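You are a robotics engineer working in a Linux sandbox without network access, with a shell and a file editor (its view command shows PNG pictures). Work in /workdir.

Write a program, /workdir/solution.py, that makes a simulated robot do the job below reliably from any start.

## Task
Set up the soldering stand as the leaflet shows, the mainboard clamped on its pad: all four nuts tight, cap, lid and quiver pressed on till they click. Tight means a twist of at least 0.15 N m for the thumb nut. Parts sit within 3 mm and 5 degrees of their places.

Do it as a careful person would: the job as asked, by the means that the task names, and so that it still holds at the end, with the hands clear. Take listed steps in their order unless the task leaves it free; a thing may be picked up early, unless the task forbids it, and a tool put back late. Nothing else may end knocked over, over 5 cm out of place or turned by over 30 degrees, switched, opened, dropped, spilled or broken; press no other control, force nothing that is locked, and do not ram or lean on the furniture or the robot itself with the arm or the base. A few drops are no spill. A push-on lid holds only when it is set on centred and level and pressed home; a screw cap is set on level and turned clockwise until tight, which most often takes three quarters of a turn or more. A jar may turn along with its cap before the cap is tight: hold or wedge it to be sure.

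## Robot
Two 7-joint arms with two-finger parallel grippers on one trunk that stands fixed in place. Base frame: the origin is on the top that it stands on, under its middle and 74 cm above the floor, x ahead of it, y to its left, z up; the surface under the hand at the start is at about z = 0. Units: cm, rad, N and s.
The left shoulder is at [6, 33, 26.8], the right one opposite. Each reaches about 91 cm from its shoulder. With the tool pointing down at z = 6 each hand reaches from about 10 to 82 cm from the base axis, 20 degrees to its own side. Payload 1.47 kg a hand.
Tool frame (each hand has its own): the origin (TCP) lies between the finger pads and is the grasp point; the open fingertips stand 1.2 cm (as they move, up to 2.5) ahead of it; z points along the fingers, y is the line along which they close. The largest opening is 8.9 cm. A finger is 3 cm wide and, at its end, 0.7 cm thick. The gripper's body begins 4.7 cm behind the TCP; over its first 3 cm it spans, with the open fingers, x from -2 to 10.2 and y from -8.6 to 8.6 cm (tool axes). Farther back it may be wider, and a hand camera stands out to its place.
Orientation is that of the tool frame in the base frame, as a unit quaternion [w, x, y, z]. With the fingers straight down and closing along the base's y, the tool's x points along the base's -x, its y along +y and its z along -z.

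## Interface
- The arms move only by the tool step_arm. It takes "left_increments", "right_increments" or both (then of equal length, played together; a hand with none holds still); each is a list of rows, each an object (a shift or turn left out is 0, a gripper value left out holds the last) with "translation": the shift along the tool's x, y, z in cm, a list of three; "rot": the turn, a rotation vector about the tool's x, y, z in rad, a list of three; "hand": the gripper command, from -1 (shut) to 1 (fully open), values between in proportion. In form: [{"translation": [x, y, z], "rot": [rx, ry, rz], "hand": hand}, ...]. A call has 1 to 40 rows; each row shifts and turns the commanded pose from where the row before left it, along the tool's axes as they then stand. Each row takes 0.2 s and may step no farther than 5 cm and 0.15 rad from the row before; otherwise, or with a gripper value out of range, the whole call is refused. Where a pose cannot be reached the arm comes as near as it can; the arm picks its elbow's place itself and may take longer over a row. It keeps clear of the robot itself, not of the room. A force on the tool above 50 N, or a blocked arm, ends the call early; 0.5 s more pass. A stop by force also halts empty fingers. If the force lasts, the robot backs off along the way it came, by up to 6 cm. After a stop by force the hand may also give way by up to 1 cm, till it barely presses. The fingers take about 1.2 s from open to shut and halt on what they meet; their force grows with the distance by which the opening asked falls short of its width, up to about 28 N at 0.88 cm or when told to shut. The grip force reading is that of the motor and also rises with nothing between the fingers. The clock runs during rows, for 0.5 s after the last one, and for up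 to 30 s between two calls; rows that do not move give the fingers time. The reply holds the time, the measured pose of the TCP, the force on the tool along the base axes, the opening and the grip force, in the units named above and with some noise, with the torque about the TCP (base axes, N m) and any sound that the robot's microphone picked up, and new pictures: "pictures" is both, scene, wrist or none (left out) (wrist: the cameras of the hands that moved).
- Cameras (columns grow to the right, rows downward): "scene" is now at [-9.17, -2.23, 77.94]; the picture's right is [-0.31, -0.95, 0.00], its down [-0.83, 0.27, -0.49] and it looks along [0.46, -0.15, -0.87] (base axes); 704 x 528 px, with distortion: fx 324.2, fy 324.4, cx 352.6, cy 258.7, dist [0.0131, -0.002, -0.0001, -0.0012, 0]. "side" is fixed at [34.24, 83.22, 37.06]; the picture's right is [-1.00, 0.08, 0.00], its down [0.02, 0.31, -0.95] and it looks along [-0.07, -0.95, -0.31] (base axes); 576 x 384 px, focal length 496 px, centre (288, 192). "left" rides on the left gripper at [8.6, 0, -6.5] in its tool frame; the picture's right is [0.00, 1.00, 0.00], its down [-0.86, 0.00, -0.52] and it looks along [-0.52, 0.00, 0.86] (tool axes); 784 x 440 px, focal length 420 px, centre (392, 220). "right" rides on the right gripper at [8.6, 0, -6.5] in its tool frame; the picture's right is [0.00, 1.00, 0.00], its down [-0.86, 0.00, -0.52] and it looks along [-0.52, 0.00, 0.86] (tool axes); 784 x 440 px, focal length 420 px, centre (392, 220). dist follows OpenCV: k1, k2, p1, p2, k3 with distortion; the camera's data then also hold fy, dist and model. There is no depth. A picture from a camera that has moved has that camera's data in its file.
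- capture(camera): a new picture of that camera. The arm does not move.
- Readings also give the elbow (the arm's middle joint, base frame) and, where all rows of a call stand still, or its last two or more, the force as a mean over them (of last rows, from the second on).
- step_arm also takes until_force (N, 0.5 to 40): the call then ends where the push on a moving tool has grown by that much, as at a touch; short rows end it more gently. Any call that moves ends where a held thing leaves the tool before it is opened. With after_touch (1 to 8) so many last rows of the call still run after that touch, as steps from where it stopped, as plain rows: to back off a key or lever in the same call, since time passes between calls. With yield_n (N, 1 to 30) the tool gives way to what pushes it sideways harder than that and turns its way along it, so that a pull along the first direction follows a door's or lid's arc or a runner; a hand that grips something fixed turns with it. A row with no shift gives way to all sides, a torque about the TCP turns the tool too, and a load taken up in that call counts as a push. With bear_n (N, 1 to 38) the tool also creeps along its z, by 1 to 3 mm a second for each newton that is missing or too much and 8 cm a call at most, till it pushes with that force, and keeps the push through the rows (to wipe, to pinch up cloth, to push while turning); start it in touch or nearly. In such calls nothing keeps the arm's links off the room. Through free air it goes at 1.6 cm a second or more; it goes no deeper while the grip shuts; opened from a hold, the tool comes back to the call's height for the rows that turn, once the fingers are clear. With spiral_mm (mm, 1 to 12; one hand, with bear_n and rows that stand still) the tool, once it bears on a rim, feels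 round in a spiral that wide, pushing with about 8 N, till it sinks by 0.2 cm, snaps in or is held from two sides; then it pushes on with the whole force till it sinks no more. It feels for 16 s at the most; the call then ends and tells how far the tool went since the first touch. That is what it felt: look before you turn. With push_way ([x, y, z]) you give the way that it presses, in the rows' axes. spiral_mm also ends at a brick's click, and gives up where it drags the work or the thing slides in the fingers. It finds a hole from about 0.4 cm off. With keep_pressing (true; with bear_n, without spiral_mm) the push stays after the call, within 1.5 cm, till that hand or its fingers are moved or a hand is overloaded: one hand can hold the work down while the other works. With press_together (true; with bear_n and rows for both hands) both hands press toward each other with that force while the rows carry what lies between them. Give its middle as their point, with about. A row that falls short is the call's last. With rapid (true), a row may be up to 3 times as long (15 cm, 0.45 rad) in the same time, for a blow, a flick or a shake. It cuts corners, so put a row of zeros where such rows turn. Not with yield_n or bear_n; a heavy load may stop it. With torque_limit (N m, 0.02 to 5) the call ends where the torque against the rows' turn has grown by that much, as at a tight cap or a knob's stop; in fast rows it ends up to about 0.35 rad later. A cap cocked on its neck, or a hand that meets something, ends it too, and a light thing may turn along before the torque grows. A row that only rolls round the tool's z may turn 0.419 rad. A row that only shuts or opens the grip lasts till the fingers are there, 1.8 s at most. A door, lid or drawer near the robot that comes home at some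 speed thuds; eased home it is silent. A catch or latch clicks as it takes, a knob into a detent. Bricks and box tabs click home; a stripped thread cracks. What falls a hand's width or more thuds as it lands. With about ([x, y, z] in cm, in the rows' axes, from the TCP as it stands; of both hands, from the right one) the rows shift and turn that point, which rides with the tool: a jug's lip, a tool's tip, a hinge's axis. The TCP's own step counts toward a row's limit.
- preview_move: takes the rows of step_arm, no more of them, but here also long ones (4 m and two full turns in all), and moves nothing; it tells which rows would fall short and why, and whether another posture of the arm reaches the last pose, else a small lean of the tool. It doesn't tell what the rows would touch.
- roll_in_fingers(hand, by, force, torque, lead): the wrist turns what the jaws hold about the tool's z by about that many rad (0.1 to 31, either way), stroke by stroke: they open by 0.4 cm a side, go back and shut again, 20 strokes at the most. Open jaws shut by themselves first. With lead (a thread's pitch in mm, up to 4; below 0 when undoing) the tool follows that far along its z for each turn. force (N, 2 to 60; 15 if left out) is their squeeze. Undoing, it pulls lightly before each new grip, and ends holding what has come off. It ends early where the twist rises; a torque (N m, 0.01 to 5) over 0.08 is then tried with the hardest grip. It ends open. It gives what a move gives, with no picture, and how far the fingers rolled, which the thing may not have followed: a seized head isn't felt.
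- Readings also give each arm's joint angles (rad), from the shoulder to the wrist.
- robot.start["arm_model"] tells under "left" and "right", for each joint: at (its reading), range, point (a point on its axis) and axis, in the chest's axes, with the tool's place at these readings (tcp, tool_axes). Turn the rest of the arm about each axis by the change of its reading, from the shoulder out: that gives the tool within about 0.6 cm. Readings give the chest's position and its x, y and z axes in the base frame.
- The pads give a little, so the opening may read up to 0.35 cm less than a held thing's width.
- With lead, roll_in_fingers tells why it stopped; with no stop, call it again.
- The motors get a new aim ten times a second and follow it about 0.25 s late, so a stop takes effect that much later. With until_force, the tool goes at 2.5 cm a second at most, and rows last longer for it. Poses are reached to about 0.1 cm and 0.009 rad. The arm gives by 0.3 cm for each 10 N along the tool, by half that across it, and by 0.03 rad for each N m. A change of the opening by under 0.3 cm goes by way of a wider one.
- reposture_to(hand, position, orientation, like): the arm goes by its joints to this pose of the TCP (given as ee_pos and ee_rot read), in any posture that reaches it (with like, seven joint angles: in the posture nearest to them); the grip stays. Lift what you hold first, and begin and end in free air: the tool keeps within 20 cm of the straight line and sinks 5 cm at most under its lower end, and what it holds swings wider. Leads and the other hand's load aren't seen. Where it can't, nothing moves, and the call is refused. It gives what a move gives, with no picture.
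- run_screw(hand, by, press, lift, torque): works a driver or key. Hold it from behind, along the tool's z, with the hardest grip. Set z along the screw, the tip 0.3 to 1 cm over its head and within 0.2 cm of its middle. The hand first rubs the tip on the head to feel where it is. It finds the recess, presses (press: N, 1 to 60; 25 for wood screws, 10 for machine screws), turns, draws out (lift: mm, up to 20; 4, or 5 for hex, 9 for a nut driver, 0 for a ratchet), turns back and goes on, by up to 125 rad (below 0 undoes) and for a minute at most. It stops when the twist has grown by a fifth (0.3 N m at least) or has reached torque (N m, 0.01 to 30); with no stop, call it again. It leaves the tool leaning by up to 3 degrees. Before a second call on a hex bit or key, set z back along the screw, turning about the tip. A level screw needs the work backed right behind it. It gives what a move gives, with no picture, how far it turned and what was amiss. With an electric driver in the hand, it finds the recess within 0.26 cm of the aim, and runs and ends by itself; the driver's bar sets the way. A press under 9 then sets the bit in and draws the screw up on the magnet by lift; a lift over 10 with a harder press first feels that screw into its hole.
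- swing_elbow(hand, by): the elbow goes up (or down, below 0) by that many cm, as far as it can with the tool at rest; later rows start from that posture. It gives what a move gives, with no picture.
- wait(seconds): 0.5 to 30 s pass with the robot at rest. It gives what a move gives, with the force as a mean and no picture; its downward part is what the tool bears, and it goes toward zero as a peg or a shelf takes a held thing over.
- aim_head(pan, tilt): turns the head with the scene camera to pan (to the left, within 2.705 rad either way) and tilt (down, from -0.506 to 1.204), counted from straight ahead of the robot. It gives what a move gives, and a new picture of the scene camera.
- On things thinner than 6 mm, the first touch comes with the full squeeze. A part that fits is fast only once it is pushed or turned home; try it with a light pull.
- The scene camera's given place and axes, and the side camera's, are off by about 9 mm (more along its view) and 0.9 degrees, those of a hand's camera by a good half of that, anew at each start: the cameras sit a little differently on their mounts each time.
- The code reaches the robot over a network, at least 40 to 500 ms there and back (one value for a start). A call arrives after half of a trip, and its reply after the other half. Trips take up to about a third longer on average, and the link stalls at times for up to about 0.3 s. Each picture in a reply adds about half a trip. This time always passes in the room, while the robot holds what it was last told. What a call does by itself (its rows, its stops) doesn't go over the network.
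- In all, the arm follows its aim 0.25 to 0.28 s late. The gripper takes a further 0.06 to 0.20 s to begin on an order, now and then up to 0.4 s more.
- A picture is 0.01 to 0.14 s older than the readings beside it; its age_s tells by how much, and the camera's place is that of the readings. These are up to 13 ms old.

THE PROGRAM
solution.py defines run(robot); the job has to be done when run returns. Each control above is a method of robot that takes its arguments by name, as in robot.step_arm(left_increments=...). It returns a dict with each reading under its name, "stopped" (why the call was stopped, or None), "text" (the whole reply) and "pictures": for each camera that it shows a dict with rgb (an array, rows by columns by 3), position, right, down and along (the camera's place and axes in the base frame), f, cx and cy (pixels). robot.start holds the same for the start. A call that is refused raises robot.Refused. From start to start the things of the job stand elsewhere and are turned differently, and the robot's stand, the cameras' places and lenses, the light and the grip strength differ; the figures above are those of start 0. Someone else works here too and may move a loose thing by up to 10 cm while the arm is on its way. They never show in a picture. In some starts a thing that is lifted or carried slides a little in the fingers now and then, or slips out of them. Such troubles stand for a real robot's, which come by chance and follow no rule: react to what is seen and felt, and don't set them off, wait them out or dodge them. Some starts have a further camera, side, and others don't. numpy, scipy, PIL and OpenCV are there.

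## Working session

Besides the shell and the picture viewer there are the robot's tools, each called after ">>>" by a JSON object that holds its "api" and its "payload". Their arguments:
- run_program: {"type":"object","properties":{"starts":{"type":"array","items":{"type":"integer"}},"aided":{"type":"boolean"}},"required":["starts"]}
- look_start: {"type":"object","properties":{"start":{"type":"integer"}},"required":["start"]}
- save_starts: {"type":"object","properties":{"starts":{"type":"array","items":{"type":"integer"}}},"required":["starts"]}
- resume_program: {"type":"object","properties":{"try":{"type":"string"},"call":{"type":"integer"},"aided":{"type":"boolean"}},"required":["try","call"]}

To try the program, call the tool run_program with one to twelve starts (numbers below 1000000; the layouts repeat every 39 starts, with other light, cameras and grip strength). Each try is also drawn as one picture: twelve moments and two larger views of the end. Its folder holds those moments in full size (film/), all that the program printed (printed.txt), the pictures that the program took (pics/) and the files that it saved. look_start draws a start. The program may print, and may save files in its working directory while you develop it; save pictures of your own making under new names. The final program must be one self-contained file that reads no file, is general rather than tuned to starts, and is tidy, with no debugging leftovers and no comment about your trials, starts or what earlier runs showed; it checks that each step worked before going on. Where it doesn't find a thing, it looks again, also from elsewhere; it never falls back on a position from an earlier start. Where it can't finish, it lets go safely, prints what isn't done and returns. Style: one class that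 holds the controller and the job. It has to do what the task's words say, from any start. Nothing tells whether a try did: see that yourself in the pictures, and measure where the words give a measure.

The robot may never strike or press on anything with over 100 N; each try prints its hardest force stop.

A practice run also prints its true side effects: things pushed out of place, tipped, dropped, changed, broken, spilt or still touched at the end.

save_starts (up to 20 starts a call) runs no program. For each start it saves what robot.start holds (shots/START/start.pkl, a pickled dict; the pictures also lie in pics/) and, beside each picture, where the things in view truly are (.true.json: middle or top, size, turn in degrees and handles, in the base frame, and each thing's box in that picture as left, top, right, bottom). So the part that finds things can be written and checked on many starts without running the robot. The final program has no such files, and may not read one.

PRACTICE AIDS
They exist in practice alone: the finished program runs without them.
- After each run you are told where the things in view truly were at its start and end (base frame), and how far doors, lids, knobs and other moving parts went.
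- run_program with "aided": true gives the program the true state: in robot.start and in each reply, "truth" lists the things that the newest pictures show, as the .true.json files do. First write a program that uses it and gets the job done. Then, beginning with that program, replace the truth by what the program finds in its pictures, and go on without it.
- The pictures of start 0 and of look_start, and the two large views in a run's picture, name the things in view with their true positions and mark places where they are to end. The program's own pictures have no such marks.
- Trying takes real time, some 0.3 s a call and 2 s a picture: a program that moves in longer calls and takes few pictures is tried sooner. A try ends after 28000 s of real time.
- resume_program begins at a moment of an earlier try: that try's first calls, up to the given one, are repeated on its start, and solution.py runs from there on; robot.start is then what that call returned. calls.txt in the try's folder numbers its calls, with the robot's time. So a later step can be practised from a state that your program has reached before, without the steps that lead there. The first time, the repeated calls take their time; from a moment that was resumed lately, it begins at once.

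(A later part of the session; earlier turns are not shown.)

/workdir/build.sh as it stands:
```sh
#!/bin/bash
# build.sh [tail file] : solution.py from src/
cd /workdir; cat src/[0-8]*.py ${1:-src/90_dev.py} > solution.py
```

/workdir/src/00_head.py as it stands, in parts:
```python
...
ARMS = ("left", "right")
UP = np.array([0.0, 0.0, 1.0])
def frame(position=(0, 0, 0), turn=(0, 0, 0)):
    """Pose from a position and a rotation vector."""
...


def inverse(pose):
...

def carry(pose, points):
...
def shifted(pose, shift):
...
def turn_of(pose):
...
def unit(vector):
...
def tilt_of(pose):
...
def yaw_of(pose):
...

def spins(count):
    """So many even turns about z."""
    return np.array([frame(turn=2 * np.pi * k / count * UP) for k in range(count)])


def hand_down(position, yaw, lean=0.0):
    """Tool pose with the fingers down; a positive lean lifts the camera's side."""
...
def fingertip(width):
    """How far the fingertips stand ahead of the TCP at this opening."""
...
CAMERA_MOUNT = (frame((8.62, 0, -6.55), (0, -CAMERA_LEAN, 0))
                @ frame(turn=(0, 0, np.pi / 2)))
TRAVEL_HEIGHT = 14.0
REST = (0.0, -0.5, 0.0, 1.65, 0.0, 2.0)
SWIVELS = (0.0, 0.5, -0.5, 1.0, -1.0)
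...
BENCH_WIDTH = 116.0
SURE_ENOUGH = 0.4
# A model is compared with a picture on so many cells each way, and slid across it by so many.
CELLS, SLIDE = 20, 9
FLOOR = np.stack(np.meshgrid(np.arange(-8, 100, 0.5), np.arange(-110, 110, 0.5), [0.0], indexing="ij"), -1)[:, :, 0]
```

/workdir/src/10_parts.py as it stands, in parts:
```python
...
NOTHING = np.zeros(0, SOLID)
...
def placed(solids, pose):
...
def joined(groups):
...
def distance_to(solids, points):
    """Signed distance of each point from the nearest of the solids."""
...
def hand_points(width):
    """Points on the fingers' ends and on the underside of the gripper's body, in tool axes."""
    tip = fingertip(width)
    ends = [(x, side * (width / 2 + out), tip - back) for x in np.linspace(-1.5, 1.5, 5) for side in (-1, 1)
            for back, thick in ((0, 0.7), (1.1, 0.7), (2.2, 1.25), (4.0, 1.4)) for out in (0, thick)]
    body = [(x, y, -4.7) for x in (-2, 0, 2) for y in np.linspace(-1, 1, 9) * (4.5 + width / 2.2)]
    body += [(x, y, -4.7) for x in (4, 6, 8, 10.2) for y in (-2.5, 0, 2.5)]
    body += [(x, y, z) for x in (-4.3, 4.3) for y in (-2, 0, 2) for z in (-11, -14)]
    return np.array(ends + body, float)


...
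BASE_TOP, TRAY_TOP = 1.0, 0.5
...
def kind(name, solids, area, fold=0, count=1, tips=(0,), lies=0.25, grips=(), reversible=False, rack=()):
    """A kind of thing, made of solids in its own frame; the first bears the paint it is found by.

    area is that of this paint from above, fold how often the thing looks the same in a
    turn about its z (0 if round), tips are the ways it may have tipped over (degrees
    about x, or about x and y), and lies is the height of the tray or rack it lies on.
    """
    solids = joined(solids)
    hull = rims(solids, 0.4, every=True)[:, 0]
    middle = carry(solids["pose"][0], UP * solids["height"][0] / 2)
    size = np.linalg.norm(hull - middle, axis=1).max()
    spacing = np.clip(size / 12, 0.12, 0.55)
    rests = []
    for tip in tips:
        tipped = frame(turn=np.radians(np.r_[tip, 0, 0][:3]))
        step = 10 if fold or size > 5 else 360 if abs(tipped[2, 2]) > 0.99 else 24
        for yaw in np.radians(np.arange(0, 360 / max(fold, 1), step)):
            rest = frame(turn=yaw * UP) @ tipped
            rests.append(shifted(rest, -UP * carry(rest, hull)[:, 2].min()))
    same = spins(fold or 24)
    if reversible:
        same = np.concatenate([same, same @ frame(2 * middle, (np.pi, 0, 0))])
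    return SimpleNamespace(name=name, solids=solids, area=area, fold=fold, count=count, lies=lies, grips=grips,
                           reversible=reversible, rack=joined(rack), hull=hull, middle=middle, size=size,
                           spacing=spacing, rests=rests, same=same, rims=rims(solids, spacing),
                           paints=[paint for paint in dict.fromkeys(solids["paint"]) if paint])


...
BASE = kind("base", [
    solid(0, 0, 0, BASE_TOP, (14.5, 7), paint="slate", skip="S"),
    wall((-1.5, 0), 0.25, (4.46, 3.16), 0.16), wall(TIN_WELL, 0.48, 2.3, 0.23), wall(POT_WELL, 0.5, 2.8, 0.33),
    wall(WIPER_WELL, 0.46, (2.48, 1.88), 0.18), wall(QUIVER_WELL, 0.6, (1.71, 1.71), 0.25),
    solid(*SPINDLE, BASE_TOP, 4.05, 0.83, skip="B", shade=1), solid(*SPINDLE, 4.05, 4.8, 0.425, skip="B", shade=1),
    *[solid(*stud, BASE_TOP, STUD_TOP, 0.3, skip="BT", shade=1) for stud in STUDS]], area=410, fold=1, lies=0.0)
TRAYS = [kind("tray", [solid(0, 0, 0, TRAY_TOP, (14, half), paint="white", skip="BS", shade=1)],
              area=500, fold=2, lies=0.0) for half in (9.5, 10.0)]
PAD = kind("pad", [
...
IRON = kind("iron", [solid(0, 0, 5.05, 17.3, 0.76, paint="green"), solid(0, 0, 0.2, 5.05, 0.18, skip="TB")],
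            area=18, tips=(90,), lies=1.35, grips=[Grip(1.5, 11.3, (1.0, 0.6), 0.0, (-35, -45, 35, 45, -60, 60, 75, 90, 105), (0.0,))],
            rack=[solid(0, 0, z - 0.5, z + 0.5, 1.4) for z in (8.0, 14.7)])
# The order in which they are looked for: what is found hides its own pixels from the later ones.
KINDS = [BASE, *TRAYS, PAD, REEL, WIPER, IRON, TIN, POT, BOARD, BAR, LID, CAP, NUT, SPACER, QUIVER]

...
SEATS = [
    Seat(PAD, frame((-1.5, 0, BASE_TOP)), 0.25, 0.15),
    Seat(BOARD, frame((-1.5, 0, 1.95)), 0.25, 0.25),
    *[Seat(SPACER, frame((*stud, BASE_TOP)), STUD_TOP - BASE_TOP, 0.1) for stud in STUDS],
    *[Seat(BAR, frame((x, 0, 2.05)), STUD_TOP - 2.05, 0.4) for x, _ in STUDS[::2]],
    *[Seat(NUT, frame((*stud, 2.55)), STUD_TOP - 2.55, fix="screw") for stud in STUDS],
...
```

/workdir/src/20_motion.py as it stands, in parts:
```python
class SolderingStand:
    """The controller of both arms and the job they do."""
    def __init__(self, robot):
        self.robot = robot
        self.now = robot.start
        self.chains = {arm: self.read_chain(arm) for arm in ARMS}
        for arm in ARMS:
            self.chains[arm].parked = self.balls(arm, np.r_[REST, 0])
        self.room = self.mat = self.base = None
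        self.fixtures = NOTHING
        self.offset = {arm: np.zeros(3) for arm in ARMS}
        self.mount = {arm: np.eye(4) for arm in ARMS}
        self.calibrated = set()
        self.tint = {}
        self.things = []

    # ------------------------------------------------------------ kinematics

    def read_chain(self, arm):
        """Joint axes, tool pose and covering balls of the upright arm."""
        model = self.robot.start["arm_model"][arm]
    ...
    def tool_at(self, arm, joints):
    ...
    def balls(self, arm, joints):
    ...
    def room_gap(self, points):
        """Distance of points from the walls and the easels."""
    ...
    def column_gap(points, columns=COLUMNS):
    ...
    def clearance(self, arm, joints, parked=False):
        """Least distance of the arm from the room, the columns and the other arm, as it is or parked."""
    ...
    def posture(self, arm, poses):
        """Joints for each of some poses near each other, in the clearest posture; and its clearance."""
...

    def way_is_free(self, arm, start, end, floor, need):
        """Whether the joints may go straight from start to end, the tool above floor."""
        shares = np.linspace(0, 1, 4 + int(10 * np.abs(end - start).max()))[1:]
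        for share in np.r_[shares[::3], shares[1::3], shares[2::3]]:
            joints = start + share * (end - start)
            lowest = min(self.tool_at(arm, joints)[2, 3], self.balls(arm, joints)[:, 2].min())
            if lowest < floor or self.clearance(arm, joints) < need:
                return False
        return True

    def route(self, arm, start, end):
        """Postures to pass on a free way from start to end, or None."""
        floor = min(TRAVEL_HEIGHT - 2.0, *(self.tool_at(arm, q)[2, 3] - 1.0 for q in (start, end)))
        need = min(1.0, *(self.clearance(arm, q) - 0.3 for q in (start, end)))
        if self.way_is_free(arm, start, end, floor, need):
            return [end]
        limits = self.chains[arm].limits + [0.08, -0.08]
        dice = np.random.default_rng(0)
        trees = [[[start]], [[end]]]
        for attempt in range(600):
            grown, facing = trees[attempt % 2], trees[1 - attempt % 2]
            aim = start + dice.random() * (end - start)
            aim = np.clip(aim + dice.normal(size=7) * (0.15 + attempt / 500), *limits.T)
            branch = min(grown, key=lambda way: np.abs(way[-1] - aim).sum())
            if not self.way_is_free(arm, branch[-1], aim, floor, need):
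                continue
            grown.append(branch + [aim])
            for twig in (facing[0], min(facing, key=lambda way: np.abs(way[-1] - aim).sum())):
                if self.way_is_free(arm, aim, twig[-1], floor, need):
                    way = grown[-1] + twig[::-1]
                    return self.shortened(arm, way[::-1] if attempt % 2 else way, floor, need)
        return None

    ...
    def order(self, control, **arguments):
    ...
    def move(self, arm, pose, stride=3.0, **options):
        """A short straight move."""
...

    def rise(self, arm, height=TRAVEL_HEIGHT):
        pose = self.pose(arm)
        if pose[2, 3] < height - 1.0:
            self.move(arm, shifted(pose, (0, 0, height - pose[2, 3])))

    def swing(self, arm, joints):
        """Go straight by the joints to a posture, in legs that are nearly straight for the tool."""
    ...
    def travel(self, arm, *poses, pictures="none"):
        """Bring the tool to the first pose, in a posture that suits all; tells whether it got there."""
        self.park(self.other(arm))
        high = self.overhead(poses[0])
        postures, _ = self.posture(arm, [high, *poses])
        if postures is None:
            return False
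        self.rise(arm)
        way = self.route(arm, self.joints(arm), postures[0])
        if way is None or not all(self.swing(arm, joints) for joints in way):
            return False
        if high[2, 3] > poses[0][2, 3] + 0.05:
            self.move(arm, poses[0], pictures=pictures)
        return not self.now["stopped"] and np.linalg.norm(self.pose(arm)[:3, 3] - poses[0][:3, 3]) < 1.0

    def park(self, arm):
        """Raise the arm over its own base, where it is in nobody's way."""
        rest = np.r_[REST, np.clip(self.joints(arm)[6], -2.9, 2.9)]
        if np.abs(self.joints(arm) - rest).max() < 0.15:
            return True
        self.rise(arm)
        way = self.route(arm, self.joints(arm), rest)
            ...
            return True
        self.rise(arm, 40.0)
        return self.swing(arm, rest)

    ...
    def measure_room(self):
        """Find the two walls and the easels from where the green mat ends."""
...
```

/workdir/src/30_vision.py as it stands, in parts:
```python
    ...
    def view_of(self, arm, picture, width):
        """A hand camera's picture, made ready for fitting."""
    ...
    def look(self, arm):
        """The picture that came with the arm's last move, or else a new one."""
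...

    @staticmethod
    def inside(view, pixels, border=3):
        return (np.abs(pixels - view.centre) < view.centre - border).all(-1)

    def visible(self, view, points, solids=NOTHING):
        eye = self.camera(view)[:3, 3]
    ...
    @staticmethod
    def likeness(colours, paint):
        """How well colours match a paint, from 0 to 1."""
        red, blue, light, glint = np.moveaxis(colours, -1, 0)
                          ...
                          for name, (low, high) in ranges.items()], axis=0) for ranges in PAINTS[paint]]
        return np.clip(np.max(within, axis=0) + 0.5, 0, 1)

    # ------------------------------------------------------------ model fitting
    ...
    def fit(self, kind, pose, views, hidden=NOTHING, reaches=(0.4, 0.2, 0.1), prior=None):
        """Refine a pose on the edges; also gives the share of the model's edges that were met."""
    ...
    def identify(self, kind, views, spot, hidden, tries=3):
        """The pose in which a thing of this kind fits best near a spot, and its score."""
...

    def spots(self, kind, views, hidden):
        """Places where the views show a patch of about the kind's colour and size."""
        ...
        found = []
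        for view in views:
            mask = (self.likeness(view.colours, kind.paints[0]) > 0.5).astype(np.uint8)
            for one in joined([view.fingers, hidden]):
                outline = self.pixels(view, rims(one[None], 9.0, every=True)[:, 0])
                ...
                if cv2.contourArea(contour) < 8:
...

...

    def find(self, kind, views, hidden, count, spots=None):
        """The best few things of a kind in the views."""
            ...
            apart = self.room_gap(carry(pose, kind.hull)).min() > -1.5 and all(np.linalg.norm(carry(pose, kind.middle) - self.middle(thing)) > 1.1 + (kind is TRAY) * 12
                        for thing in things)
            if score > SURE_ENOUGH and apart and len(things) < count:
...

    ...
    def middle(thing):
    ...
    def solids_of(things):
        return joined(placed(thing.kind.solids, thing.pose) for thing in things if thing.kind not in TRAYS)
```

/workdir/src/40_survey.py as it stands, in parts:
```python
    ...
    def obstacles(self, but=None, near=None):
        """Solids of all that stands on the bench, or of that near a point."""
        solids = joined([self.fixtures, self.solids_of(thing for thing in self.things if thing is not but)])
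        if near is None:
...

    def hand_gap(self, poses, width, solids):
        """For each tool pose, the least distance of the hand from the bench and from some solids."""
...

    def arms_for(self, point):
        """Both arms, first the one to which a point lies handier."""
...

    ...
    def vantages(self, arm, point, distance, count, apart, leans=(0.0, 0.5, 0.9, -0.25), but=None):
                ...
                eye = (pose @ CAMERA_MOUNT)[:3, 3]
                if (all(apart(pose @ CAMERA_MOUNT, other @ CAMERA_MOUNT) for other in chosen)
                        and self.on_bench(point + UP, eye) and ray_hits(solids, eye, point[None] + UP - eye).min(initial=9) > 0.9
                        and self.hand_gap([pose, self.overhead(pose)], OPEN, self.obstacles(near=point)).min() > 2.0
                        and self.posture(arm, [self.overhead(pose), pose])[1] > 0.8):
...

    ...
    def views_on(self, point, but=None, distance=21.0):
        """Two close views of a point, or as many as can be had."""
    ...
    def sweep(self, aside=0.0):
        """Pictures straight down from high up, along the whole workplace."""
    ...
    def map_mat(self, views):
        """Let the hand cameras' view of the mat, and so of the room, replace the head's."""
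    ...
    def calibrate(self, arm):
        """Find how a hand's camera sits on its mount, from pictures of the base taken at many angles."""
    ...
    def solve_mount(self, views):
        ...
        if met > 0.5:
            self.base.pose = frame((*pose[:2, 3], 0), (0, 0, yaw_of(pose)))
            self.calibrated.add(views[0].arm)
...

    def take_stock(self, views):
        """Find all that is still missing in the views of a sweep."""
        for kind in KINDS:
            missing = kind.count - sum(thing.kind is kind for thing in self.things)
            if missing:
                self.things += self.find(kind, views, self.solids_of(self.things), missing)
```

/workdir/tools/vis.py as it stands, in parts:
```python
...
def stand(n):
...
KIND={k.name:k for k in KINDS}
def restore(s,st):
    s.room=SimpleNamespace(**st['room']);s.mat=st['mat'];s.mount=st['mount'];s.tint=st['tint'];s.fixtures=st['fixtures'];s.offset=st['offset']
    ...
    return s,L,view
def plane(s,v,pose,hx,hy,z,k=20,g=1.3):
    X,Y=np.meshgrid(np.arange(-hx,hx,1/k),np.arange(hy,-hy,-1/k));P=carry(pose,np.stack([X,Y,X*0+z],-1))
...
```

```bash
cd /workdir && python3 - <<'E'
p='src/10_parts.py';s=open(p).read()
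s=s.replace("same @ frame(2 * middle, (np.pi, 0, 0))","same @ frame(UP * hull[:, 2].max(), (np.pi, 0, 0))")
s=s.replace("area=500, fold=2, lies=0.0) for half","area=500, fold=2, count=2, lies=0.0) for half").replace("KINDS = [BASE, *TRAYS,","KINDS = [BASE, TRAYS[0],")
s=s.replace("np.linspace(-1.5, 1.5, 5) for side","np.linspace(-1.5, 1.5, 7) for side")
open(p,'w').write(s)

p='src/20_motion.py';s=open(p).read()
s=s.replace('''        self.things = []

''','''        self.things = []
        self.load = {arm: np.zeros((0, 3)) for arm in ARMS}
        self.skyline = 8.5
        self.shunned = []

''')
s=s.replace('''    def way_is_free(self, arm, start, end, floor, need):
        """Whether the joints may go straight from start to end, the tool above floor."""
''','''    def headroom(self, arm, pose):
        """How far the tool and its load are above the height at which they pass over everything."""
        return pose[2, 3] + (self.load[arm] @ pose[2, :3]).min(initial=-3.0) - self.skyline - 2.5

    def way_is_free(self, arm, start, end, floor, need):
        """Whether the joints may go straight from start to end, with no less headroom than floor."""
''')
s=s.replace('''            lowest = min(self.tool_at(arm, joints)[2, 3], self.balls(arm, joints)[:, 2].min())
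            if lowest < floor or self.clearance(arm, joints) < need:
                return False
''','''            tool = self.tool_at(arm, joints)
            lowest = min(self.headroom(arm, tool), self.balls(arm, joints)[:, 2].min() - self.skyline - 5.5)
            if lowest < floor or self.clearance(arm, joints) < need:
                return False
            load = carry(tool, self.load[arm])
            if len(load) and min(self.room_gap(load).min(), self.column_gap(load).min()) < need:
                return False
''')
s=s.replace("floor = min(TRAVEL_HEIGHT - 2.0, *(self.tool_at(arm, q)[2, 3] - 1.0 for q in (start, end)))","floor = min(-2.0, *(self.headroom(arm, self.tool_at(arm, q)) - 1.0 for q in (start, end)))")
s=s.replace('''    def rise(self, arm, height=TRAVEL_HEIGHT):
        pose = self.pose(arm)
        if pose[2, 3] < height - 1.0:
            self.move(arm, shifted(pose, (0, 0, height - pose[2, 3])))
''','''    def overhead(self, arm, pose, more=0.0):
        return shifted(pose, UP * max(0.0, more - self.headroom(arm, pose)))

    def rise(self, arm, more=0.0):
        if self.headroom(arm, self.pose(arm)) < more - 1.0:
            self.move(arm, self.overhead(arm, self.pose(arm), more))
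''')
s=s.replace('''    @staticmethod
    def overhead(pose):
        return shifted(pose, (0, 0, max(0.0, TRAVEL_HEIGHT - pose[2, 3])))

''','')
s=s.replace("high = self.overhead(poses[0])","high = self.overhead(arm, poses[0])").replace("self.rise(arm, 40.0)","self.rise(arm, 25.0)")
s=s.replace('''        if way is None or not all(self.swing(arm, joints) for joints in way):
            return False
        if high''','''        if way is None or not all(self.swing(arm, joints) for joints in way):
            self.shunned.append((arm, poses[-1]))
            return False
        if high''')
open(p,'w').write(s)
p='src/00_head.py';s=open(p).read()
s=s.replace("TRAVEL_HEIGHT = 14.0\n","").replace("SURE_ENOUGH = 0.4\n","LIKELY, SURE = 0.4, 0.56\n")
open(p,'w').write(s)

p='src/30_vision.py';s=open(p).read()
s=s.replace('''    def likeness(colours, paint):
        """How well colours match a paint, from 0 to 1."""''','''    def likenesses(colours, paint):
        """How well colours match each shade of a paint, from 0 to 1."""''')
s=s.replace('''        return np.clip(np.max(within, axis=0) + 0.5, 0, 1)
''','''        return np.clip(np.array(within) + 0.5, 0, 1)

    def likeness(self, colours, paint):
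        return self.likenesses(colours, paint).max(0)
''')
s=s.replace('''        for view in views:
            mask = (self.likeness(view.colours, kind.paints[0]) > 0.5).astype(np.uint8)
''','''        for view, mask in [(view, mask) for view in views for mask in self.masks(view, kind.paints[0])]:
''')
s=s.replace('''    def spots(self, kind''','''    def masks(self, view, paint):
        """The pixels of each shade of a paint, and those of all its shades together."""
        masks = list(np.uint8(self.likenesses(view.colours, paint) > 0.5))
        return masks + [np.max(masks, axis=0)] * (len(masks) > 1)

    def spots(self, kind''')
a=s.index('    def find(self');b=s.index('    @staticmethod\n    def middle')
s=s[:a]+'''    def find(self, kind, views, hidden, count):
        """The best few things of a kind in the views."""
        results = [self.identify(kind, views, spot, hidden) for spot in self.spots(kind, views, hidden)[:count + 10]]
        things = []
        for pose, score in sorted(results, key=lambda result: -result[1]):
            self.note("   ", kind.name, pose[:3, 3].round(1), round(np.degrees(tilt_of(pose))), round(score, 2))
            thing = SimpleNamespace(kind=kind, pose=pose, score=score, seat=None)
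            apart = all(np.linalg.norm(self.middle(thing) - self.middle(other)) > (13 if kind in TRAYS else 1.1)
                        for other in things)
            if score > LIKELY and apart and self.room_gap(carry(pose, kind.hull)).min() > -1.5:
                things.append(thing)
        return things[:count]

'''+s[b:]
open(p,'w').write(s)

p='src/40_survey.py';s=open(p).read()
s=s.replace("self.overhead(pose)","self.overhead(arm, pose)")
s=s.replace('''                if (all(apart(pose @ CAMERA_MOUNT, other @ CAMERA_MOUNT) for other in chosen)
''','''                if (all(apart(pose @ CAMERA_MOUNT, other @ CAMERA_MOUNT) for other in chosen)
                        and not self.setbacks(arm, pose[None])[0]
''')
s=s.replace('''    def arms_for(self''','''    def setbacks(self, arm, poses):
        """For each tool pose, how often one much like it has not worked out."""
        counts = np.zeros(len(poses))
        for pose in (pose for whose, pose in self.shunned if whose == arm):
            counts += ((np.linalg.norm(poses[:, :3, 3] - pose[:3, 3], axis=1) < 3.0)
                       & (np.linalg.norm(poses[:, :3, :3] - pose[:3, :3], axis=(1, 2)) < 0.6))
        return counts

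    def arms_for(self''')
a=s.index('    def take_stock')
s=s[:a]+'''    def take_stock(self, views):
        """Find the trays and the parts in the views of a sweep."""
        for kind in KINDS[1:]:
            hidden = self.solids_of(self.things)
            for thing in self.find(kind, views, hidden, kind.count):
                if kind in TRAYS:
                    fits = [(*self.identify(tray, views, self.middle(thing), hidden), tray) for tray in TRAYS]
                    pose, _, tray = max(fits, key=lambda fit: fit[1])
                    self.trays = joined([self.trays, placed(tray.solids, laid_flat(pose, 0.0))])
                else:
                    self.things.append(thing)
                    if thing.score > SURE and carry(thing.pose, kind.hull)[:, 2].min() > kind.lies - 0.4:
                        self.racks = joined([self.racks, placed(kind.rack, thing.pose)])

    def level_under(self, point):
        """The height of the mat or the tray under a point."""
        return TRAY_TOP if distance_to(self.trays, np.r_[point[:2], TRAY_TOP / 2]) < 0 else 0.0

    def settled(self, kind, pose):
        """A fitted pose, laid flat where it is nearly so, and turned to show its tilt about its own y."""
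        if kind.reversible and pose[2, 2] < 0:
            pose = pose @ kind.same[len(kind.same) // 2]
        lowest = kind.hull[:, 2].min()
        for level in [self.level_under(pose[:3, 3])] + [kind.lies] * bool(len(kind.rack)):
            if kind.size * tilt_of(pose) < 0.22 and abs(pose[2, 3] + lowest - level) < 0.3:
                return laid_flat(pose, level - lowest)
        return pose if kind.fold else pose @ frame(turn=UP * np.arctan2(pose[2, 1], pose[2, 0]))

    def others(self, thing):
        return self.solids_of(other for other in self.things if other is not thing)

    def locate(self, thing):
        """Look closely at where a thing should be, and round about; tells whether it was found."""
        kind = thing.kind
        for _ in range(2):
            views = self.views_on(self.middle(thing), thing)
            pose, thing.score = self.identify(kind, views, self.middle(thing), self.others(thing), tries=5)
            self.note("locate", kind.name, pose[:3, 3].round(2), round(np.degrees(tilt_of(pose))), round(thing.score, 2))
            if thing.score > SURE:
                thing.pose = self.settled(kind, pose)
                return True
            nearby = self.find(kind, views, self.others(thing), 1)
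            if not nearby or nearby[0].score < SURE - 0.05:
                break
            thing.pose = nearby[0].pose
        return False

    def seek(self, kind):
        """A loose thing of a kind, looked at closely; None if several sweeps show none."""
        for aside in (None, 0.0, -11.0, 9.0):
            if aside is None:
                guesses = [thing for thing in self.things if thing.kind is kind and thing.seat is None]
            else:
                sure = self.solids_of(thing for thing in self.things if thing.score > SURE + 0.1)
                guesses = self.find(kind, self.sweep(aside), sure, 4)
            for thing in sorted(guesses, key=lambda thing: -thing.score):
                self.forget(thing)
                if self.locate(thing):
                    self.things.append(thing)
                    return thing
        return None

    def forget(self, thing):
        self.things = [other for other in self.things if other is not thing]
'''
s=s.replace("joined([self.fixtures, self.solids_of(thing for thing in self.things if thing is not but)])","joined([self.trays, self.racks, self.others(but)])")
open(p,'w').write(s)
p='src/20_motion.py';s=open(p).read()
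s=s.replace("self.fixtures = NOTHING","self.trays = self.racks = NOTHING")
open(p,'w').write(s)
p='src/30_vision.py';s=open(p).read()
s=s.replace(" for thing in things if thing.kind not in TRAYS)"," for thing in things)")
open(p,'w').write(s)
p='src/00_head.py';s=open(p).read()
s=s.replace('''def spins(count)''','''def laid_flat(pose, height):
    return frame((*pose[:2, 3], height), UP * yaw_of(pose))


def spins(count)''')
open(p,'w').write(s)
E
sed -i 's/self.base.pose = frame((\*pose\[:2, 3\], 0), (0, 0, yaw_of(pose)))/self.base.pose = laid_flat(pose, 0.0)/' src/40_survey.py
cat > src/50_plan.py <<'E'

    # --------------------------------------------------------- planning grasps

    @staticmethod
    def holds(kind, any_way):
        """Ways to hold a part, best first: their cost, the grip's width and the tool's pose in the part's frame."""
        found = []
        for grip in kind.grips:
            leans, offsets, reaches = grip.leans, grip.offsets, grip.reaches
            if any_way:
                leans, offsets = range(-180, 180, 10), (0.0, 0.7, -0.7, 1.1, -1.1)
                reaches = sorted({*reaches, 0.4, 0.7} - {0.0}, reverse=True)
            for lean, offset, reach in product(leans, offsets, reaches):
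                hold = (hand_down(UP * grip.height, grip.spin, np.radians(lean))
                        @ frame((-offset, 0, reach - fingertip(grip.width))))
                found.append((0.4 * abs(offset) + 1.2 * (reaches[0] - reach), grip.width, hold))
        return sorted(found, key=lambda entry: entry[0])

    def pose_costs(self, poses, widths, solids):
        """What speaks against each tool pose: its slant and a lack of room for the hand; inf if there is none."""
        costs = np.full(len(poses), np.inf)
        slant = np.arccos(np.clip(-poses[:, 2, 2], -1, 1))
        fair = np.flatnonzero((slant < 1.33) & (np.abs(poses[:, 2, 1]) < 0.55) & (poses[:, 2, 0] > -0.6))
        for width in widths:
            fair = fair[self.hand_gap(poses[fair], width, solids) > 0.07] if len(fair) else fair
        if len(fair):
            room = self.hand_gap(frame(0.3 * UP) @ poses[fair], max(widths), solids)
            costs[fair] = 1.5 * slant[fair] + 2 * np.abs(poses[fair, 2, 1]) + 4 * np.maximum(0, 0.4 - room)
        return costs

    def handiest(self, arm, poses, costs, lift, known):
        """The cheapest of some tool poses that the arm can take, coming from lift off it: its cost and index."""
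        outward = unit(poses[:, :2, 3] - self.chains[arm].points[0, :2])
        costs = costs + 3 * self.setbacks(arm, poses) + 0.15 * (1 - (poses[:, :2, 0] * outward).sum(1))
        best = np.inf, None
        for k in np.argsort(costs):
            if costs[k] >= best[0]:
                break
            key = (arm, *np.round(poses[k, :3, 3] / 2.5), *np.round(poses[k, :3, :3].ravel() * 12))
            if key not in known:
                hover = shifted(poses[k], lift)
                known[key] = self.posture(arm, [self.overhead(arm, hover), hover, poses[k]])[1]
            if known[key] > 0.6:
                best = min(best, (costs[k] + 0.4 * max(0.0, 1.5 - known[key]), k))
        return best

    def plan(self, thing, seat, goals, arms, any_way=False):
        """The best way to take a thing with one hand and put it down, or None.

        goals gives the poses it may end in, and their costs, for a way to hold it.
        """
        kind, best, known = thing.kind, None, {}
        starts = thing.pose @ kind.same
        here = self.obstacles(thing, self.middle(thing))
        lift = UP * HOVER if seat is None else self.seat_pose(seat)[:3, 2] * (seat.entry + 1.5)
        for cost, width, hold in self.holds(kind, any_way):
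            if best and cost >= best.cost - 0.3:
                break
            picks = starts @ hold
            openings = [(self.pose_costs(picks, (width, width + play), here) + 0.5 * (1.4 - play), width + play)
                        for play in (1.4, 0.7)]
            pick_costs = np.min([costs for costs, _ in openings], axis=0)
            if cost + pick_costs.min() >= (best.cost if best else np.inf):
                continue
            ends, put_costs = goals(hold)
            puts = ends @ hold
            put_costs = put_costs + self.pose_costs(frame(UP * (seat.drop if seat else 0.2)) @ puts,
                                                    (width, width + 0.8), self.obstacles(thing, ends[0, :3, 3]))
            for rank, arm in enumerate(arms):
                least = cost + 0.1 * rank
                if least + pick_costs.min() + put_costs.min() >= (best.cost if best else np.inf):
                    continue
                pick_cost, i = self.handiest(arm, picks, pick_costs, UP * HOVER, known)
                put_cost, j = (np.inf, None) if i is None else self.handiest(arm, puts, put_costs, lift, known)
                if least + pick_cost + put_cost < (best.cost if best else np.inf):
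                    best = SimpleNamespace(cost=least + pick_cost + put_cost, arm=arm, seat=seat, width=width,
                                           opening=min(openings, key=lambda entry: entry[0][i])[1],
                                           start=starts[i], hold=hold, end=ends[j])
        return best

    def seat_pose(self, seat):
        return self.base.pose @ seat.pose

    def plan_direct(self, thing, seat):
        ends = self.seat_pose(seat) @ spins(thing.kind.fold or 24)
        arms = [arm for arm in self.arms_for(self.middle(thing)) if arm in self.calibrated]
        return self.plan(thing, seat, lambda hold: (ends, 0.0), arms)

    def free_spots(self, thing, seat):
        """Bare places on the mat from which the seat is easy to reach, best first."""
        room = np.minimum(ndimage.distance_transform_edt(self.mat) * 0.5,
                          distance_to(self.obstacles(thing), FLOOR))[::2, ::2].ravel()
        spots = FLOOR[::2, ::2].reshape(-1, 3)
        shoulder = self.chains[self.arms_for(self.seat_pose(seat)[:3, 3])[0]].points[0]
        nearest = self.chains[self.arms_for(self.middle(thing))[0]].points[0]
        costs = sum(np.maximum(0, np.abs(np.linalg.norm(spots[:, :2] - at[:2], axis=1) - 44) - 8) for at in (shoulder, nearest))
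        costs += 4 * np.maximum(0, thing.kind.size + 5.5 - room) + 0.05 * np.linalg.norm(spots - self.middle(thing), axis=1)
        costs += 2 * np.maximum(0, 14 - np.minimum(self.room_gap(spots), self.column_gap(spots)))
        kept = []
        for k in np.argsort(costs)[:1500]:
            if room[k] > thing.kind.size + 1.2 and all(np.linalg.norm(spots[k] - spot) > 7 for spot in kept):
                kept.append(spots[k])
        return kept[:4]

    def plan_detour(self, thing, seat):
        """A way to stand a thing on the bare mat; one that is upside down may be laid on its side first."""
        kind = thing.kind
        tilts = [(tilt, abs(tilt) / 12) for tilt in (0, 10, -10, 20, -20)]
        if kind is IRON or tilt_of(thing.pose) > 2.0:
            tilts = [(90, 0.0), (-90, 0.0)]

        def goals(spot, hold):
            rests = [frame(turn=np.radians(tilt) * hold[:3, 1]) for tilt, _ in tilts]
            rests = [shifted(rest, -np.r_[carry(rest, kind.middle)[:2], carry(rest, kind.hull)[:, 2].min()]) for rest in rests]
            return (np.concatenate([frame(spot) @ spins(12) @ rest for rest in rests]),
                    np.repeat([cost for _, cost in tilts], 12))

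        arms = [arm for arm in self.arms_for(self.middle(thing)) if arm in self.calibrated]
        for spot in self.free_spots(thing, seat):
            plan = self.plan(thing, None, lambda hold: goals(spot, hold), arms, any_way=True)
            if plan:
                return plan
        return None
E
sed -i 's/^LIKELY, SURE = /HOVER = 4.5\nLIKELY, SURE = /' src/00_head.py
cat > src/90_dev.py <<'E'

    def note(self, *a):
        print(round(self.now['t'], 1), f'#{_N[0]}', *a, flush=True)


import json as _json, sys as _sys, pickle as _pickle, base64 as _b64, zlib as _zlib
_LOG = []
_N = [0]
_look = SolderingStand.look
def _dev_look(self, arm):
    view = _look(self, arm)
    _LOG.append(dict(arm=arm, width=self.width(arm), position=list(map(float, self.now['pictures'][arm]['position'])), t=self.now['t'], call=_N[0],
                     tag=getattr(self, 'tag', ''), caller=_sys._getframe(1).f_code.co_name))
    _json.dump(_LOG, open('looks.json', 'w'))
    return view
SolderingStand.look = _dev_look
_order = SolderingStand.order
def _dev_order(self, control, **k):
    r = _order(self, control, **k)
    _N[0] += 1
    arm = k.get('hand') or ('left' if 'left_increments' in k else 'right')
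    rows = k.get(arm + '_increments', [])
    who = '<'.join(_sys._getframe(i).f_code.co_name for i in range(1, 5) if _sys._getframe(i).f_back and _sys._getframe(i).f_back.f_back)
    opts = {a: b for a, b in k.items() if a not in ('left_increments', 'right_increments', 'position', 'orientation', 'like', 'hand')}
    extra = [l for l in r['text'].split('\n') if not l.startswith(('t:', 'left_', 'right_', 'chest', 'head pan'))]
    with open('log.txt', 'a') as f:
        f.write(f"#{_N[0]} t{r['t']:.1f} {control} {arm[0]} n{len(rows)} {who} {opts} -> {np.round(self.pose(arm)[:3, 3], 2).tolist()} F{r[arm + '_wrist_force']} w{r[arm + '_width']} g{r[arm + '_gripper_force']} | {r['stopped']} | {' / '.join(extra)[:600]}\n")
    return r
SolderingStand.order = _dev_order
_KEEP = ('mat', 'mount', 'tint', 'trays', 'racks', 'offset', 'calibrated', 'skyline', 'shunned')
def _dump(s, name):
    _pickle.dump(dict({k: getattr(s, k) for k in _KEEP}, room=s.room.__dict__, call=_N[0],
                      things=[dict(t.__dict__, kind=t.kind.name, seat=None if t.seat is None else [x is t.seat for x in SEATS].index(True)) for t in s.things]), open(name, 'wb'))
def _restore(s, st):
    for k in _KEEP: setattr(s, k, st[k])
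    s.room = SimpleNamespace(**st['room']); _N[0] = st['call']
    s.things = [SimpleNamespace(**dict(t, kind={k.name: k for k in KINDS}[t['kind']], seat=None if t['seat'] is None else SEATS[t['seat']])) for t in st['things']]
    s.base = s.things[0]
np.set_printoptions(suppress=True, linewidth=200)
E
cat > /tmp/t.py <<'E'
import sys; sys.path.insert(0,'tools')
from vis import *
import solution
d='runs/009_start21';st=load(d+'/state0.pkl');s=stand(21);s.note=lambda *a:None
s.room=SimpleNamespace(**st['room']);s.mat=st['mat'];s.mount=st['mount'];s.tint=st['tint'];s.offset=st['offset'];s.calibrated=set(ARMS)
s.things=[SimpleNamespace(**dict(st['things'][0],kind=BASE))];s.base=s.things[0]
L,view=looks(s,d)
t=time.time();s.take_stock([view(i) for i in range(7)]);print(time.time()-t,s.trays['half'],len(s.racks))
for t in s.things: t.pose=s.settled(t.kind,t.pose);print(t.kind.name,t.pose[:3,3],round(np.degrees(tilt_of(t.pose))),round(t.score,2))
solution._dump(s,'/tmp/s21.pkl')
E
python3 - <<'E'
s=open('/workdir/tools/vis.py').read()
a=s.index('def restore(');b=s.index('def plane(')
s=s[:a]+'''import solution
def looks(s,d):
    L=json.load(open(d+'/looks.json'));P=[f for f in sorted(glob.glob(d+'/pics/*.json')) if 'scene' not in f and 'side' not in f and 'true' not in f];C=[json.load(open(f)) for f in P]
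    def view(i):
        l=L[i];k=min(range(len(P)),key=lambda k:np.abs(np.subtract(C[k]['position'],l['position'])).sum()+1e-4*abs(k-i));c=dict(C[k]);c['rgb']=cv2.imread(P[k][:-5]+'.png')[...,::-1].copy()
        v=s.view_of(l['arm'],c,l['width']);v.log=l;v.file=P[k][:-5]+'.png';return v
    return L,view
def replay(run,state='state0.pkl'):
    d=glob.glob(f'/workdir/runs/{run}*')[0];s=stand(int(d.split('start')[-1]));solution._restore(s,load(state if '/' in state else f'{d}/{state}'))
    return s,*looks(s,d)
'''+s[b:]
open('/workdir/tools/vis.py','w').write(s)
E
./build.sh && python3 /tmp/t.py
```

```text
26.911704540252686 [[14.   9.5]
 [14.  10. ]] 7
base [31.9   8.06  0.  ] 0 0.87
pad [21.63 45.05  0.34] 2 0.93
reel [45.31 -2.68  0.  ] 0 0.91
wiper [ 34.77 -37.63   0.  ] 0 0.93
iron [ 42.67 -27.9    2.13] 90 0.57
tin [ 52.68 -17.47   0.  ] 0 0.87
pot [ 29.64 -14.84   0.5 ] 0 0.88
mainboard [27.57 30.57  1.5 ] 4 0.8
bar [44.26 35.42  1.34] 3 0.89
bar [48.87 35.43  1.3 ] 0 0.89
lid [16.13  2.51  0.  ] 0 0.71
cap [ 56.81 -27.6    0.  ] 0 0.89
nut [30.31 47.7   0.  ] 0 0.88
nut [34.22 35.48  0.5 ] 0 0.87
nut [28.66 52.67  0.  ] 0 0.87
nut [34.6 27.   0.5] 0 0.85
spacer [ 5.12 18.94  0.  ] 0 0.88
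spacer [13.35 13.42  0.  ] 0 0.87
spacer [20.79 36.81  0.  ] 0 0.84
spacer [45.98 14.47  0.  ] 0 0.82
quiver [ 19.05 -27.84   1.51] 80 0.68
```

```bash
cd /workdir && cat > src/60_handle.py <<'E'

    # ------------------------------------------------------- taking and putting

    def follow(self, thing, view, hidden):
        """Refit a resting thing's place and turn on one picture; tells whether it shows there."""
        prior = thing.pose, np.eye(4), np.array([0, 0, 1e6, 1e7, 1e7, 0])
        reach = max(0.3, thing.kind.size / 20)
        pose, met = self.fit(thing.kind, thing.pose, [view], hidden, (reach, 0.25, 0.12, 0.08), prior)
        self.note("follow", thing.kind.name, (pose - thing.pose)[:3, 3].round(3), round(yaw_of(pose @ inverse(thing.pose)), 4), round(met, 2))
        if met > 0.45:
            thing.pose = pose
        return met > 0.45

    def follow_hold(self, thing, plan, view, stiffness):
        """Refit how a part sits between the fingers, with a prior stiffness along the tool's x and z."""
        expected = view.tool @ inverse(plan.hold)
        weights = np.array([stiffness[0], 3e3, stiffness[1], 1e5, 2e4, 1e4])
        pose, met = self.fit(thing.kind, expected, [view], NOTHING, (0.3, 0.2, 0.12, 0.08), (expected, view.tool, weights))
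        change = inverse(view.tool) @ pose @ inverse(expected) @ view.tool
        self.note("hold", thing.kind.name, carry(inverse(view.tool) @ pose, thing.kind.middle).round(3), 'change', (carry(inverse(view.tool) @ pose, thing.kind.middle) - carry(inverse(plan.hold), thing.kind.middle)).round(3), turn_of(change).round(3), round(met, 2))
        if met > 0.35:
            plan.hold = inverse(pose) @ view.tool
        thing.pose = view.tool @ inverse(plan.hold)
        return met > 0.35

    def holding(self, plan):
        return plan.width - 0.6 < self.width(plan.arm) < plan.width + 0.35

    def lower(self, arm, pose, force=3.0, stride=0.12):
        """Go gently to a pose, or till something is touched; gives what is left of the way."""
        self.move(arm, pose, stride, until_force=force)
        return pose[:3, 3] - self.pose(arm)[:3, 3]

    def let_go(self, arm, width, way=UP, distance=HOVER):
        self.grip(arm, width)
        self.load[arm] = np.zeros((0, 3))
        self.move(arm, shifted(self.pose(arm), way * distance), 1.0, pictures="wrist")

    def take(self, thing, plan):
        """Grip a part as planned and lift it; tells whether it is in the hand."""
        arm, thing.pose = plan.arm, plan.start
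        pick = thing.pose @ plan.hold
        way = unit(UP - pick[:3, 1] * pick[2, 1])
        if not self.travel(arm, shifted(pick, way * HOVER), pick):
            return False
        self.grip(arm, plan.opening, pictures="wrist")
        if not self.follow(thing, self.look(arm), self.others(thing)):
            return False
        pick = thing.pose @ plan.hold
        self.move(arm, shifted(pick, way * 1.6), 0.5, until_force=4.0)
        if self.now["stopped"] or np.linalg.norm(self.lower(arm, pick)) > 0.35:
            self.shunned.append((arm, pick))
            self.let_go(arm, plan.opening, way)
            return False
        self.grip(arm, 0.0, pictures="wrist")
        view = self.look(arm)
        if not self.holding(plan):
            self.let_go(arm, plan.opening, way)
            return False
        hand = inverse(view.tool) @ thing.pose
        plan.hold = inverse(shifted(hand, (0, -carry(hand, UP * self.gripped_height(plan))[1], 0)))
        self.follow_hold(thing, plan, view, (1e2, 1e6))
        self.load[arm] = carry(inverse(plan.hold), thing.kind.hull[::7])
        self.move(arm, shifted(self.pose(arm), way * HOVER), 0.8)
        return self.holding(plan)

    @staticmethod
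    def gripped_height(plan):
        return carry(plan.hold, UP * fingertip(plan.width))[2]

    def line_up(self, thing, plan, height):
        """Bring a held part to some height over its seat, by sight; gives the tool's pose at the seat."""
        end = inverse(self.base.pose) @ plan.end
        view = self.look(plan.arm)
        self.follow_hold(thing, plan, view, (3e3, 1e4))
        if not self.follow(self.base, view, self.others(self.base)):
            return None
        plan.end = self.base.pose @ end
        put = plan.end @ plan.hold
        self.move(plan.arm, shifted(put, self.seat_pose(plan.seat)[:3, 2] * height), 0.4, pictures="wrist")
        return put

    def fit_in(self, thing, plan):
        """Carry a held part to its seat, put it in and fasten it."""
        arm, seat = plan.arm, plan.seat
        put, way = plan.end @ plan.hold, self.seat_pose(seat)[:3, 2]
        if not self.travel(arm, shifted(put, way * (seat.entry + 1.5)), put, pictures="wrist") or not self.holding(plan):
            return False
        for height in (0.8, 0.4):
            put = self.line_up(thing, plan, seat.entry + height)
            if put is None or not self.holding(plan):
                return False
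        self.follow_hold(thing, plan, self.look(arm), (3e3, 1e4))
        self.note("over", (self.pose(arm) - put)[:3, 3].round(3))
        self.lower(arm, shifted(put, way * -0.3))
        left = (self.pose(arm) - put)[:3, 3] @ way
        self.note("lowered", (self.pose(arm) - put)[:3, 3].round(3), self.now["stopped"])
        if left > seat.drop + 0.2 and seat.fix is None:
            self.play(arm, [{}] * 3, bear_n=8.0, spiral_mm=4.0, push_way=(-way @ self.pose(arm)[:3, :3]).tolist())
            self.note("spiral", (self.pose(arm) - put)[:3, 3].round(3), self.now["stopped"])
        if seat.fix == "screw":
            self.order("roll_in_fingers", hand=arm, by=31.0, force=15.0, torque=0.2, lead=1.0)
            self.note("rolled", (self.pose(arm) - put)[:3, 3].round(3), self.now["stopped"])
        if seat.fix == "click":
            self.play(arm, [{}] * 10, bear_n=25.0, spiral_mm=3.0, push_way=(-way @ self.pose(arm)[:3, :3]).tolist())
            self.note("pressed", (self.pose(arm) - put)[:3, 3].round(3), self.now["stopped"])
        self.follow_hold(thing, plan, self.look(arm), (3e3, 1e4))
        self.note("seated at", (inverse(self.seat_pose(seat)) @ thing.pose)[:3, 3].round(3))
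        if thing.kind is IRON:
            self.skyline = 19.5
        self.let_go(arm, plan.width + 0.8, way if thing.kind is not IRON else -self.pose(arm)[:3, 2])
        thing.pose, thing.seat = plan.end, seat
        self.follow(thing, self.look(arm), self.others(thing))
        return True

    def set_down(self, thing, plan):
        """Carry a held part to its planned place on the mat."""
        put = plan.end @ plan.hold
        if not self.travel(plan.arm, shifted(put, UP * 1.2), put) or not self.holding(plan):
            return False
        self.lower(plan.arm, shifted(put, UP * -0.2), 2.0)
        thing.pose = self.pose(plan.arm) @ inverse(plan.hold)
        self.let_go(plan.arm, plan.width + 0.8)
        return True

    # ------------------------------------------------------------------ the job

    def prepare(self):
        """Get to know the room, the cameras and where everything lies."""
        for arm in ARMS:
            self.park(arm)
        self.measure_room()
        views = self.sweep()
        self.map_mat(views)
        self.things = self.find(BASE, views, NOTHING, 1)
        self.base = self.things[0]
        for arm in ARMS:
            self.calibrate(arm)
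        self.take_stock(views)

    def fill(self, seat):
        """Bring a part into a seat; tells whether that worked."""
        for _ in range(4):
            thing = self.seek(seat.kind)
            if thing is None:
                return False
            plan = self.plan_direct(thing, seat) or self.plan_detour(thing, seat)
            if plan is None:
                continue
            self.note("plan", seat.kind.name, plan.arm, 'direct' if plan.seat else 'detour', round(plan.cost, 2), inverse(plan.hold)[:3, 3].round(2), round(np.degrees(np.pi - tilt_of(plan.hold))))
            if self.take(thing, plan):
                if plan.seat is None:
                    self.set_down(thing, plan)
                elif self.fit_in(thing, plan):
                    return True
        return False
E
./build.sh; cat > /tmp/t.py <<'E'
import sys; sys.path.insert(0,'tools')
from vis import *
s,L,view=replay('009','/tmp/s21.pkl');s.note=lambda *a:None
for seat in SEATS:
    t=max((t for t in s.things if t.kind is seat.kind and t.seat is None),key=lambda t:t.score);t0=time.time()
    t.pose=s.settled(t.kind,t.pose)
    p=s.plan_direct(t,seat) or s.plan_detour(t,seat)
    if p:
        a,b=p.start@p.hold,p.end@p.hold
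        print(t.kind.name,t.pose[:3,3],p.arm,'direct' if p.seat else 'detour',round(p.cost,2),'mid',carry(inverse(p.hold),t.kind.middle),'open',round(p.opening-p.width,1),'lean',np.degrees(np.arcsin([a[2,0],b[2,0]])).round(),'yaw',np.degrees([np.arctan2(a[1,0],a[0,0]),np.arctan2(b[1,0],b[0,0])]).round(),p.end[:3,3],round(np.degrees(tilt_of(p.end))),round(time.time()-t0,1))
    else: print(t.kind.name,'none',time.time()-t0)
    t.pose=s.seat_pose(seat);t.seat=seat
E
python3 /tmp/t.py
```

```text
pad [21.63 45.05  0.34] left direct 1.19 mid [0.04 0.   2.17] open 1.4 lean [ -8. -10.] yaw [-10. -89.] [31.94  6.56  1.  ] 0 0.3
mainboard [27.57 30.57  1.5 ] right direct 0.96 mid [0.   0.   2.33] open 1.4 lean [ 1. -0.] yaw [ 87. -89.] [31.94  6.56  1.95] 0 0.3
spacer [ 5.12 18.94  0.  ] right direct 1.14 mid [-0.7   0.    2.59] open 1.4 lean [-0. -0.] yaw [-44.   1.] [36.    3.85  1.  ] 0 1.5
spacer [13.35 13.42  0.  ] right direct 0.93 mid [0.7  0.   2.29] open 1.4 lean [-0. -0.] yaw [86.  1.] [28.    3.67  1.  ] 0 0.4
spacer [20.79 36.81  0.  ] right direct 1.21 mid [-0.7   0.    2.59] open 1.4 lean [-0. -0.] yaw [-24.   1.] [35.87  9.45  1.  ] 0 3.3
spacer [45.98 14.47  0.  ] left direct 0.91 mid [0.7  0.   2.29] open 1.4 lean [-0. -0.] yaw [-29.   1.] [27.87  9.27  1.  ] 0 1.2
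bar [44.26 35.42  1.34] left direct 0.71 mid [ 0.   -0.    2.37] open 1.4 lean [-0. -0.] yaw [90.  1.] [32.    3.76  2.05] 0 0.1
bar [48.87 35.43  1.3 ] left direct 0.89 mid [ 0.   -0.    2.37] open 1.4 lean [-0. -0.] yaw [90.  1.] [31.87  9.36  2.05] 0 0.1
nut [30.31 47.7   0.  ] left direct 0.03 mid [-0.    0.    1.96] open 1.4 lean [-0. -0.] yaw [ 67. -44.] [36.    3.85  2.55] 0 0.1
nut [34.22 35.48  0.5 ] left direct 0.0 mid [-0.    0.    1.96] open 1.4 lean [-0. -0.] yaw [ 12. -59.] [28.    3.67  2.55] 0 0.1
nut [28.66 52.67  0.  ] left direct 0.0 mid [-0.    0.    1.96] open 1.4 lean [-0. -0.] yaw [ 35. -44.] [35.87  9.45  2.55] 0 0.0
nut [34.6 27.   0.5] left direct 0.0 mid [-0.    0.    1.96] open 1.4 lean [-0. -0.] yaw [-15. -44.] [27.87  9.27  2.55] 0 0.1
tin [ 52.68 -17.47   0.  ] right direct 0.08 mid [0.   0.   2.21] open 1.4 lean [-0. -0.] yaw [ 1. 46.] [35.95 -2.85  1.  ] 0 0.2
reel [45.31 -2.68  0.  ] right direct 0.0 mid [-0.    0.   -0.11] open 1.4 lean [-0. -0.] yaw [32. 46.] [28.9  -3.05  1.  ] 0 0.1
cap [ 56.81 -27.6    0.  ] right direct 0.0 mid [0.  0.  2.1] open 1.4 lean [-0. -0.] yaw [-0. 46.] [28.9  -3.05  4.05] 0 0.0
wiper [ 34.77 -37.63   0.  ] right direct 0.12 mid [0.   0.   2.31] open 1.4 lean [-0. -0.] yaw [-77.  91.] [35.74 15.15  1.  ] 0 0.0
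pot [ 29.64 -14.84   0.5 ] left direct 0.0 mid [-0.    0.    0.93] open 1.4 lean [-0. -0.] yaw [-61. -44.] [28.35 14.78  1.  ] 0 0.1
lid [16.13  2.51  0.  ] right direct 0.0 mid [-0.    0.    1.45] open 1.4 lean [-0. -0.] yaw [70. 61.] [28.35 14.78  3.1 ] 0 0.1
quiver [ 19.05 -27.84   1.51] left detour 4.48 mid [-0.39 -0.    1.79] open 1.4 lean [10. 70.] yaw [ 153. -150.] [  7.24 -13.86   0.47] 20 2.5
iron [ 42.67 -27.9    2.13] left direct 2.31 mid [-0.12  0.    1.55] open 1.4 lean [-15.  50.] yaw [-174.    7.] [28.26 20.18  3.12] 25 0.3
```

```bash
cd /workdir && python3 - <<'E'
p='src/50_plan.py';s=open(p).read()
s=s.replace('''        outward = unit(poses[:, :2, 3] - self.chains[arm].points[0, :2])
        costs = costs + 3 * self.setbacks(arm, poses) + 0.15 * (1 - (poses[:, :2, 0] * outward).sum(1))
''','''        outward = poses[:, :2, 3] - self.chains[arm].points[0, :2]
        costs = (costs + 3 * self.setbacks(arm, poses) + 0.15 * (1 - (poses[:, :2, 0] * unit(outward)).sum(1))
                 + 0.04 * np.maximum(0, np.linalg.norm(outward, axis=1) - 52))
''')
open(p,'w').write(s)
E
cat > ex4.py <<'E'
def run(robot):
    s=SolderingStand(robot)
    try:
        if 'STATE' in globals(): _restore(s,_pickle.loads(_zlib.decompress(_b64.b64decode(STATE))))
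        else: s.prepare()
        for k,seat in enumerate(SEATS):
            if any(t.seat is seat for t in s.things): continue
            _dump(s,f'state{k}.pkl'); s.tag=f'{k} {seat.kind.name}'; s.note('=====',s.tag)
            if not s.fill(seat): s.note('FAILED'); break
            if k>=globals().get('LAST',99): break
        _dump(s,f'state{k+1}.pkl')
        for a in ARMS: s.park(a)
    finally: print(' '*3000)
E
cat > mk.sh <<'E'
#!/bin/bash
# mk.sh tail [state.pkl] [python line] : dev build, maybe with an embedded state
cd /workdir; cat src/90_dev.py $1 > /tmp/tail.py
if [ -n "$2" ]; then python3 -c "
import sys,zlib,base64,pickle
b=open('$2','rb').read();print('STATE=',base64.b64encode(zlib.compress(b)),file=open('/tmp/tail.py','a'));print('resume at call',pickle.loads(b)['call'])"; fi
echo "$3" >> /tmp/tail.py; ./build.sh /tmp/tail.py; python3 -c "import solution"
E
chmod +x mk.sh; ./mk.sh ex4.py "" "LAST=8"
```

```text
(no output)
```

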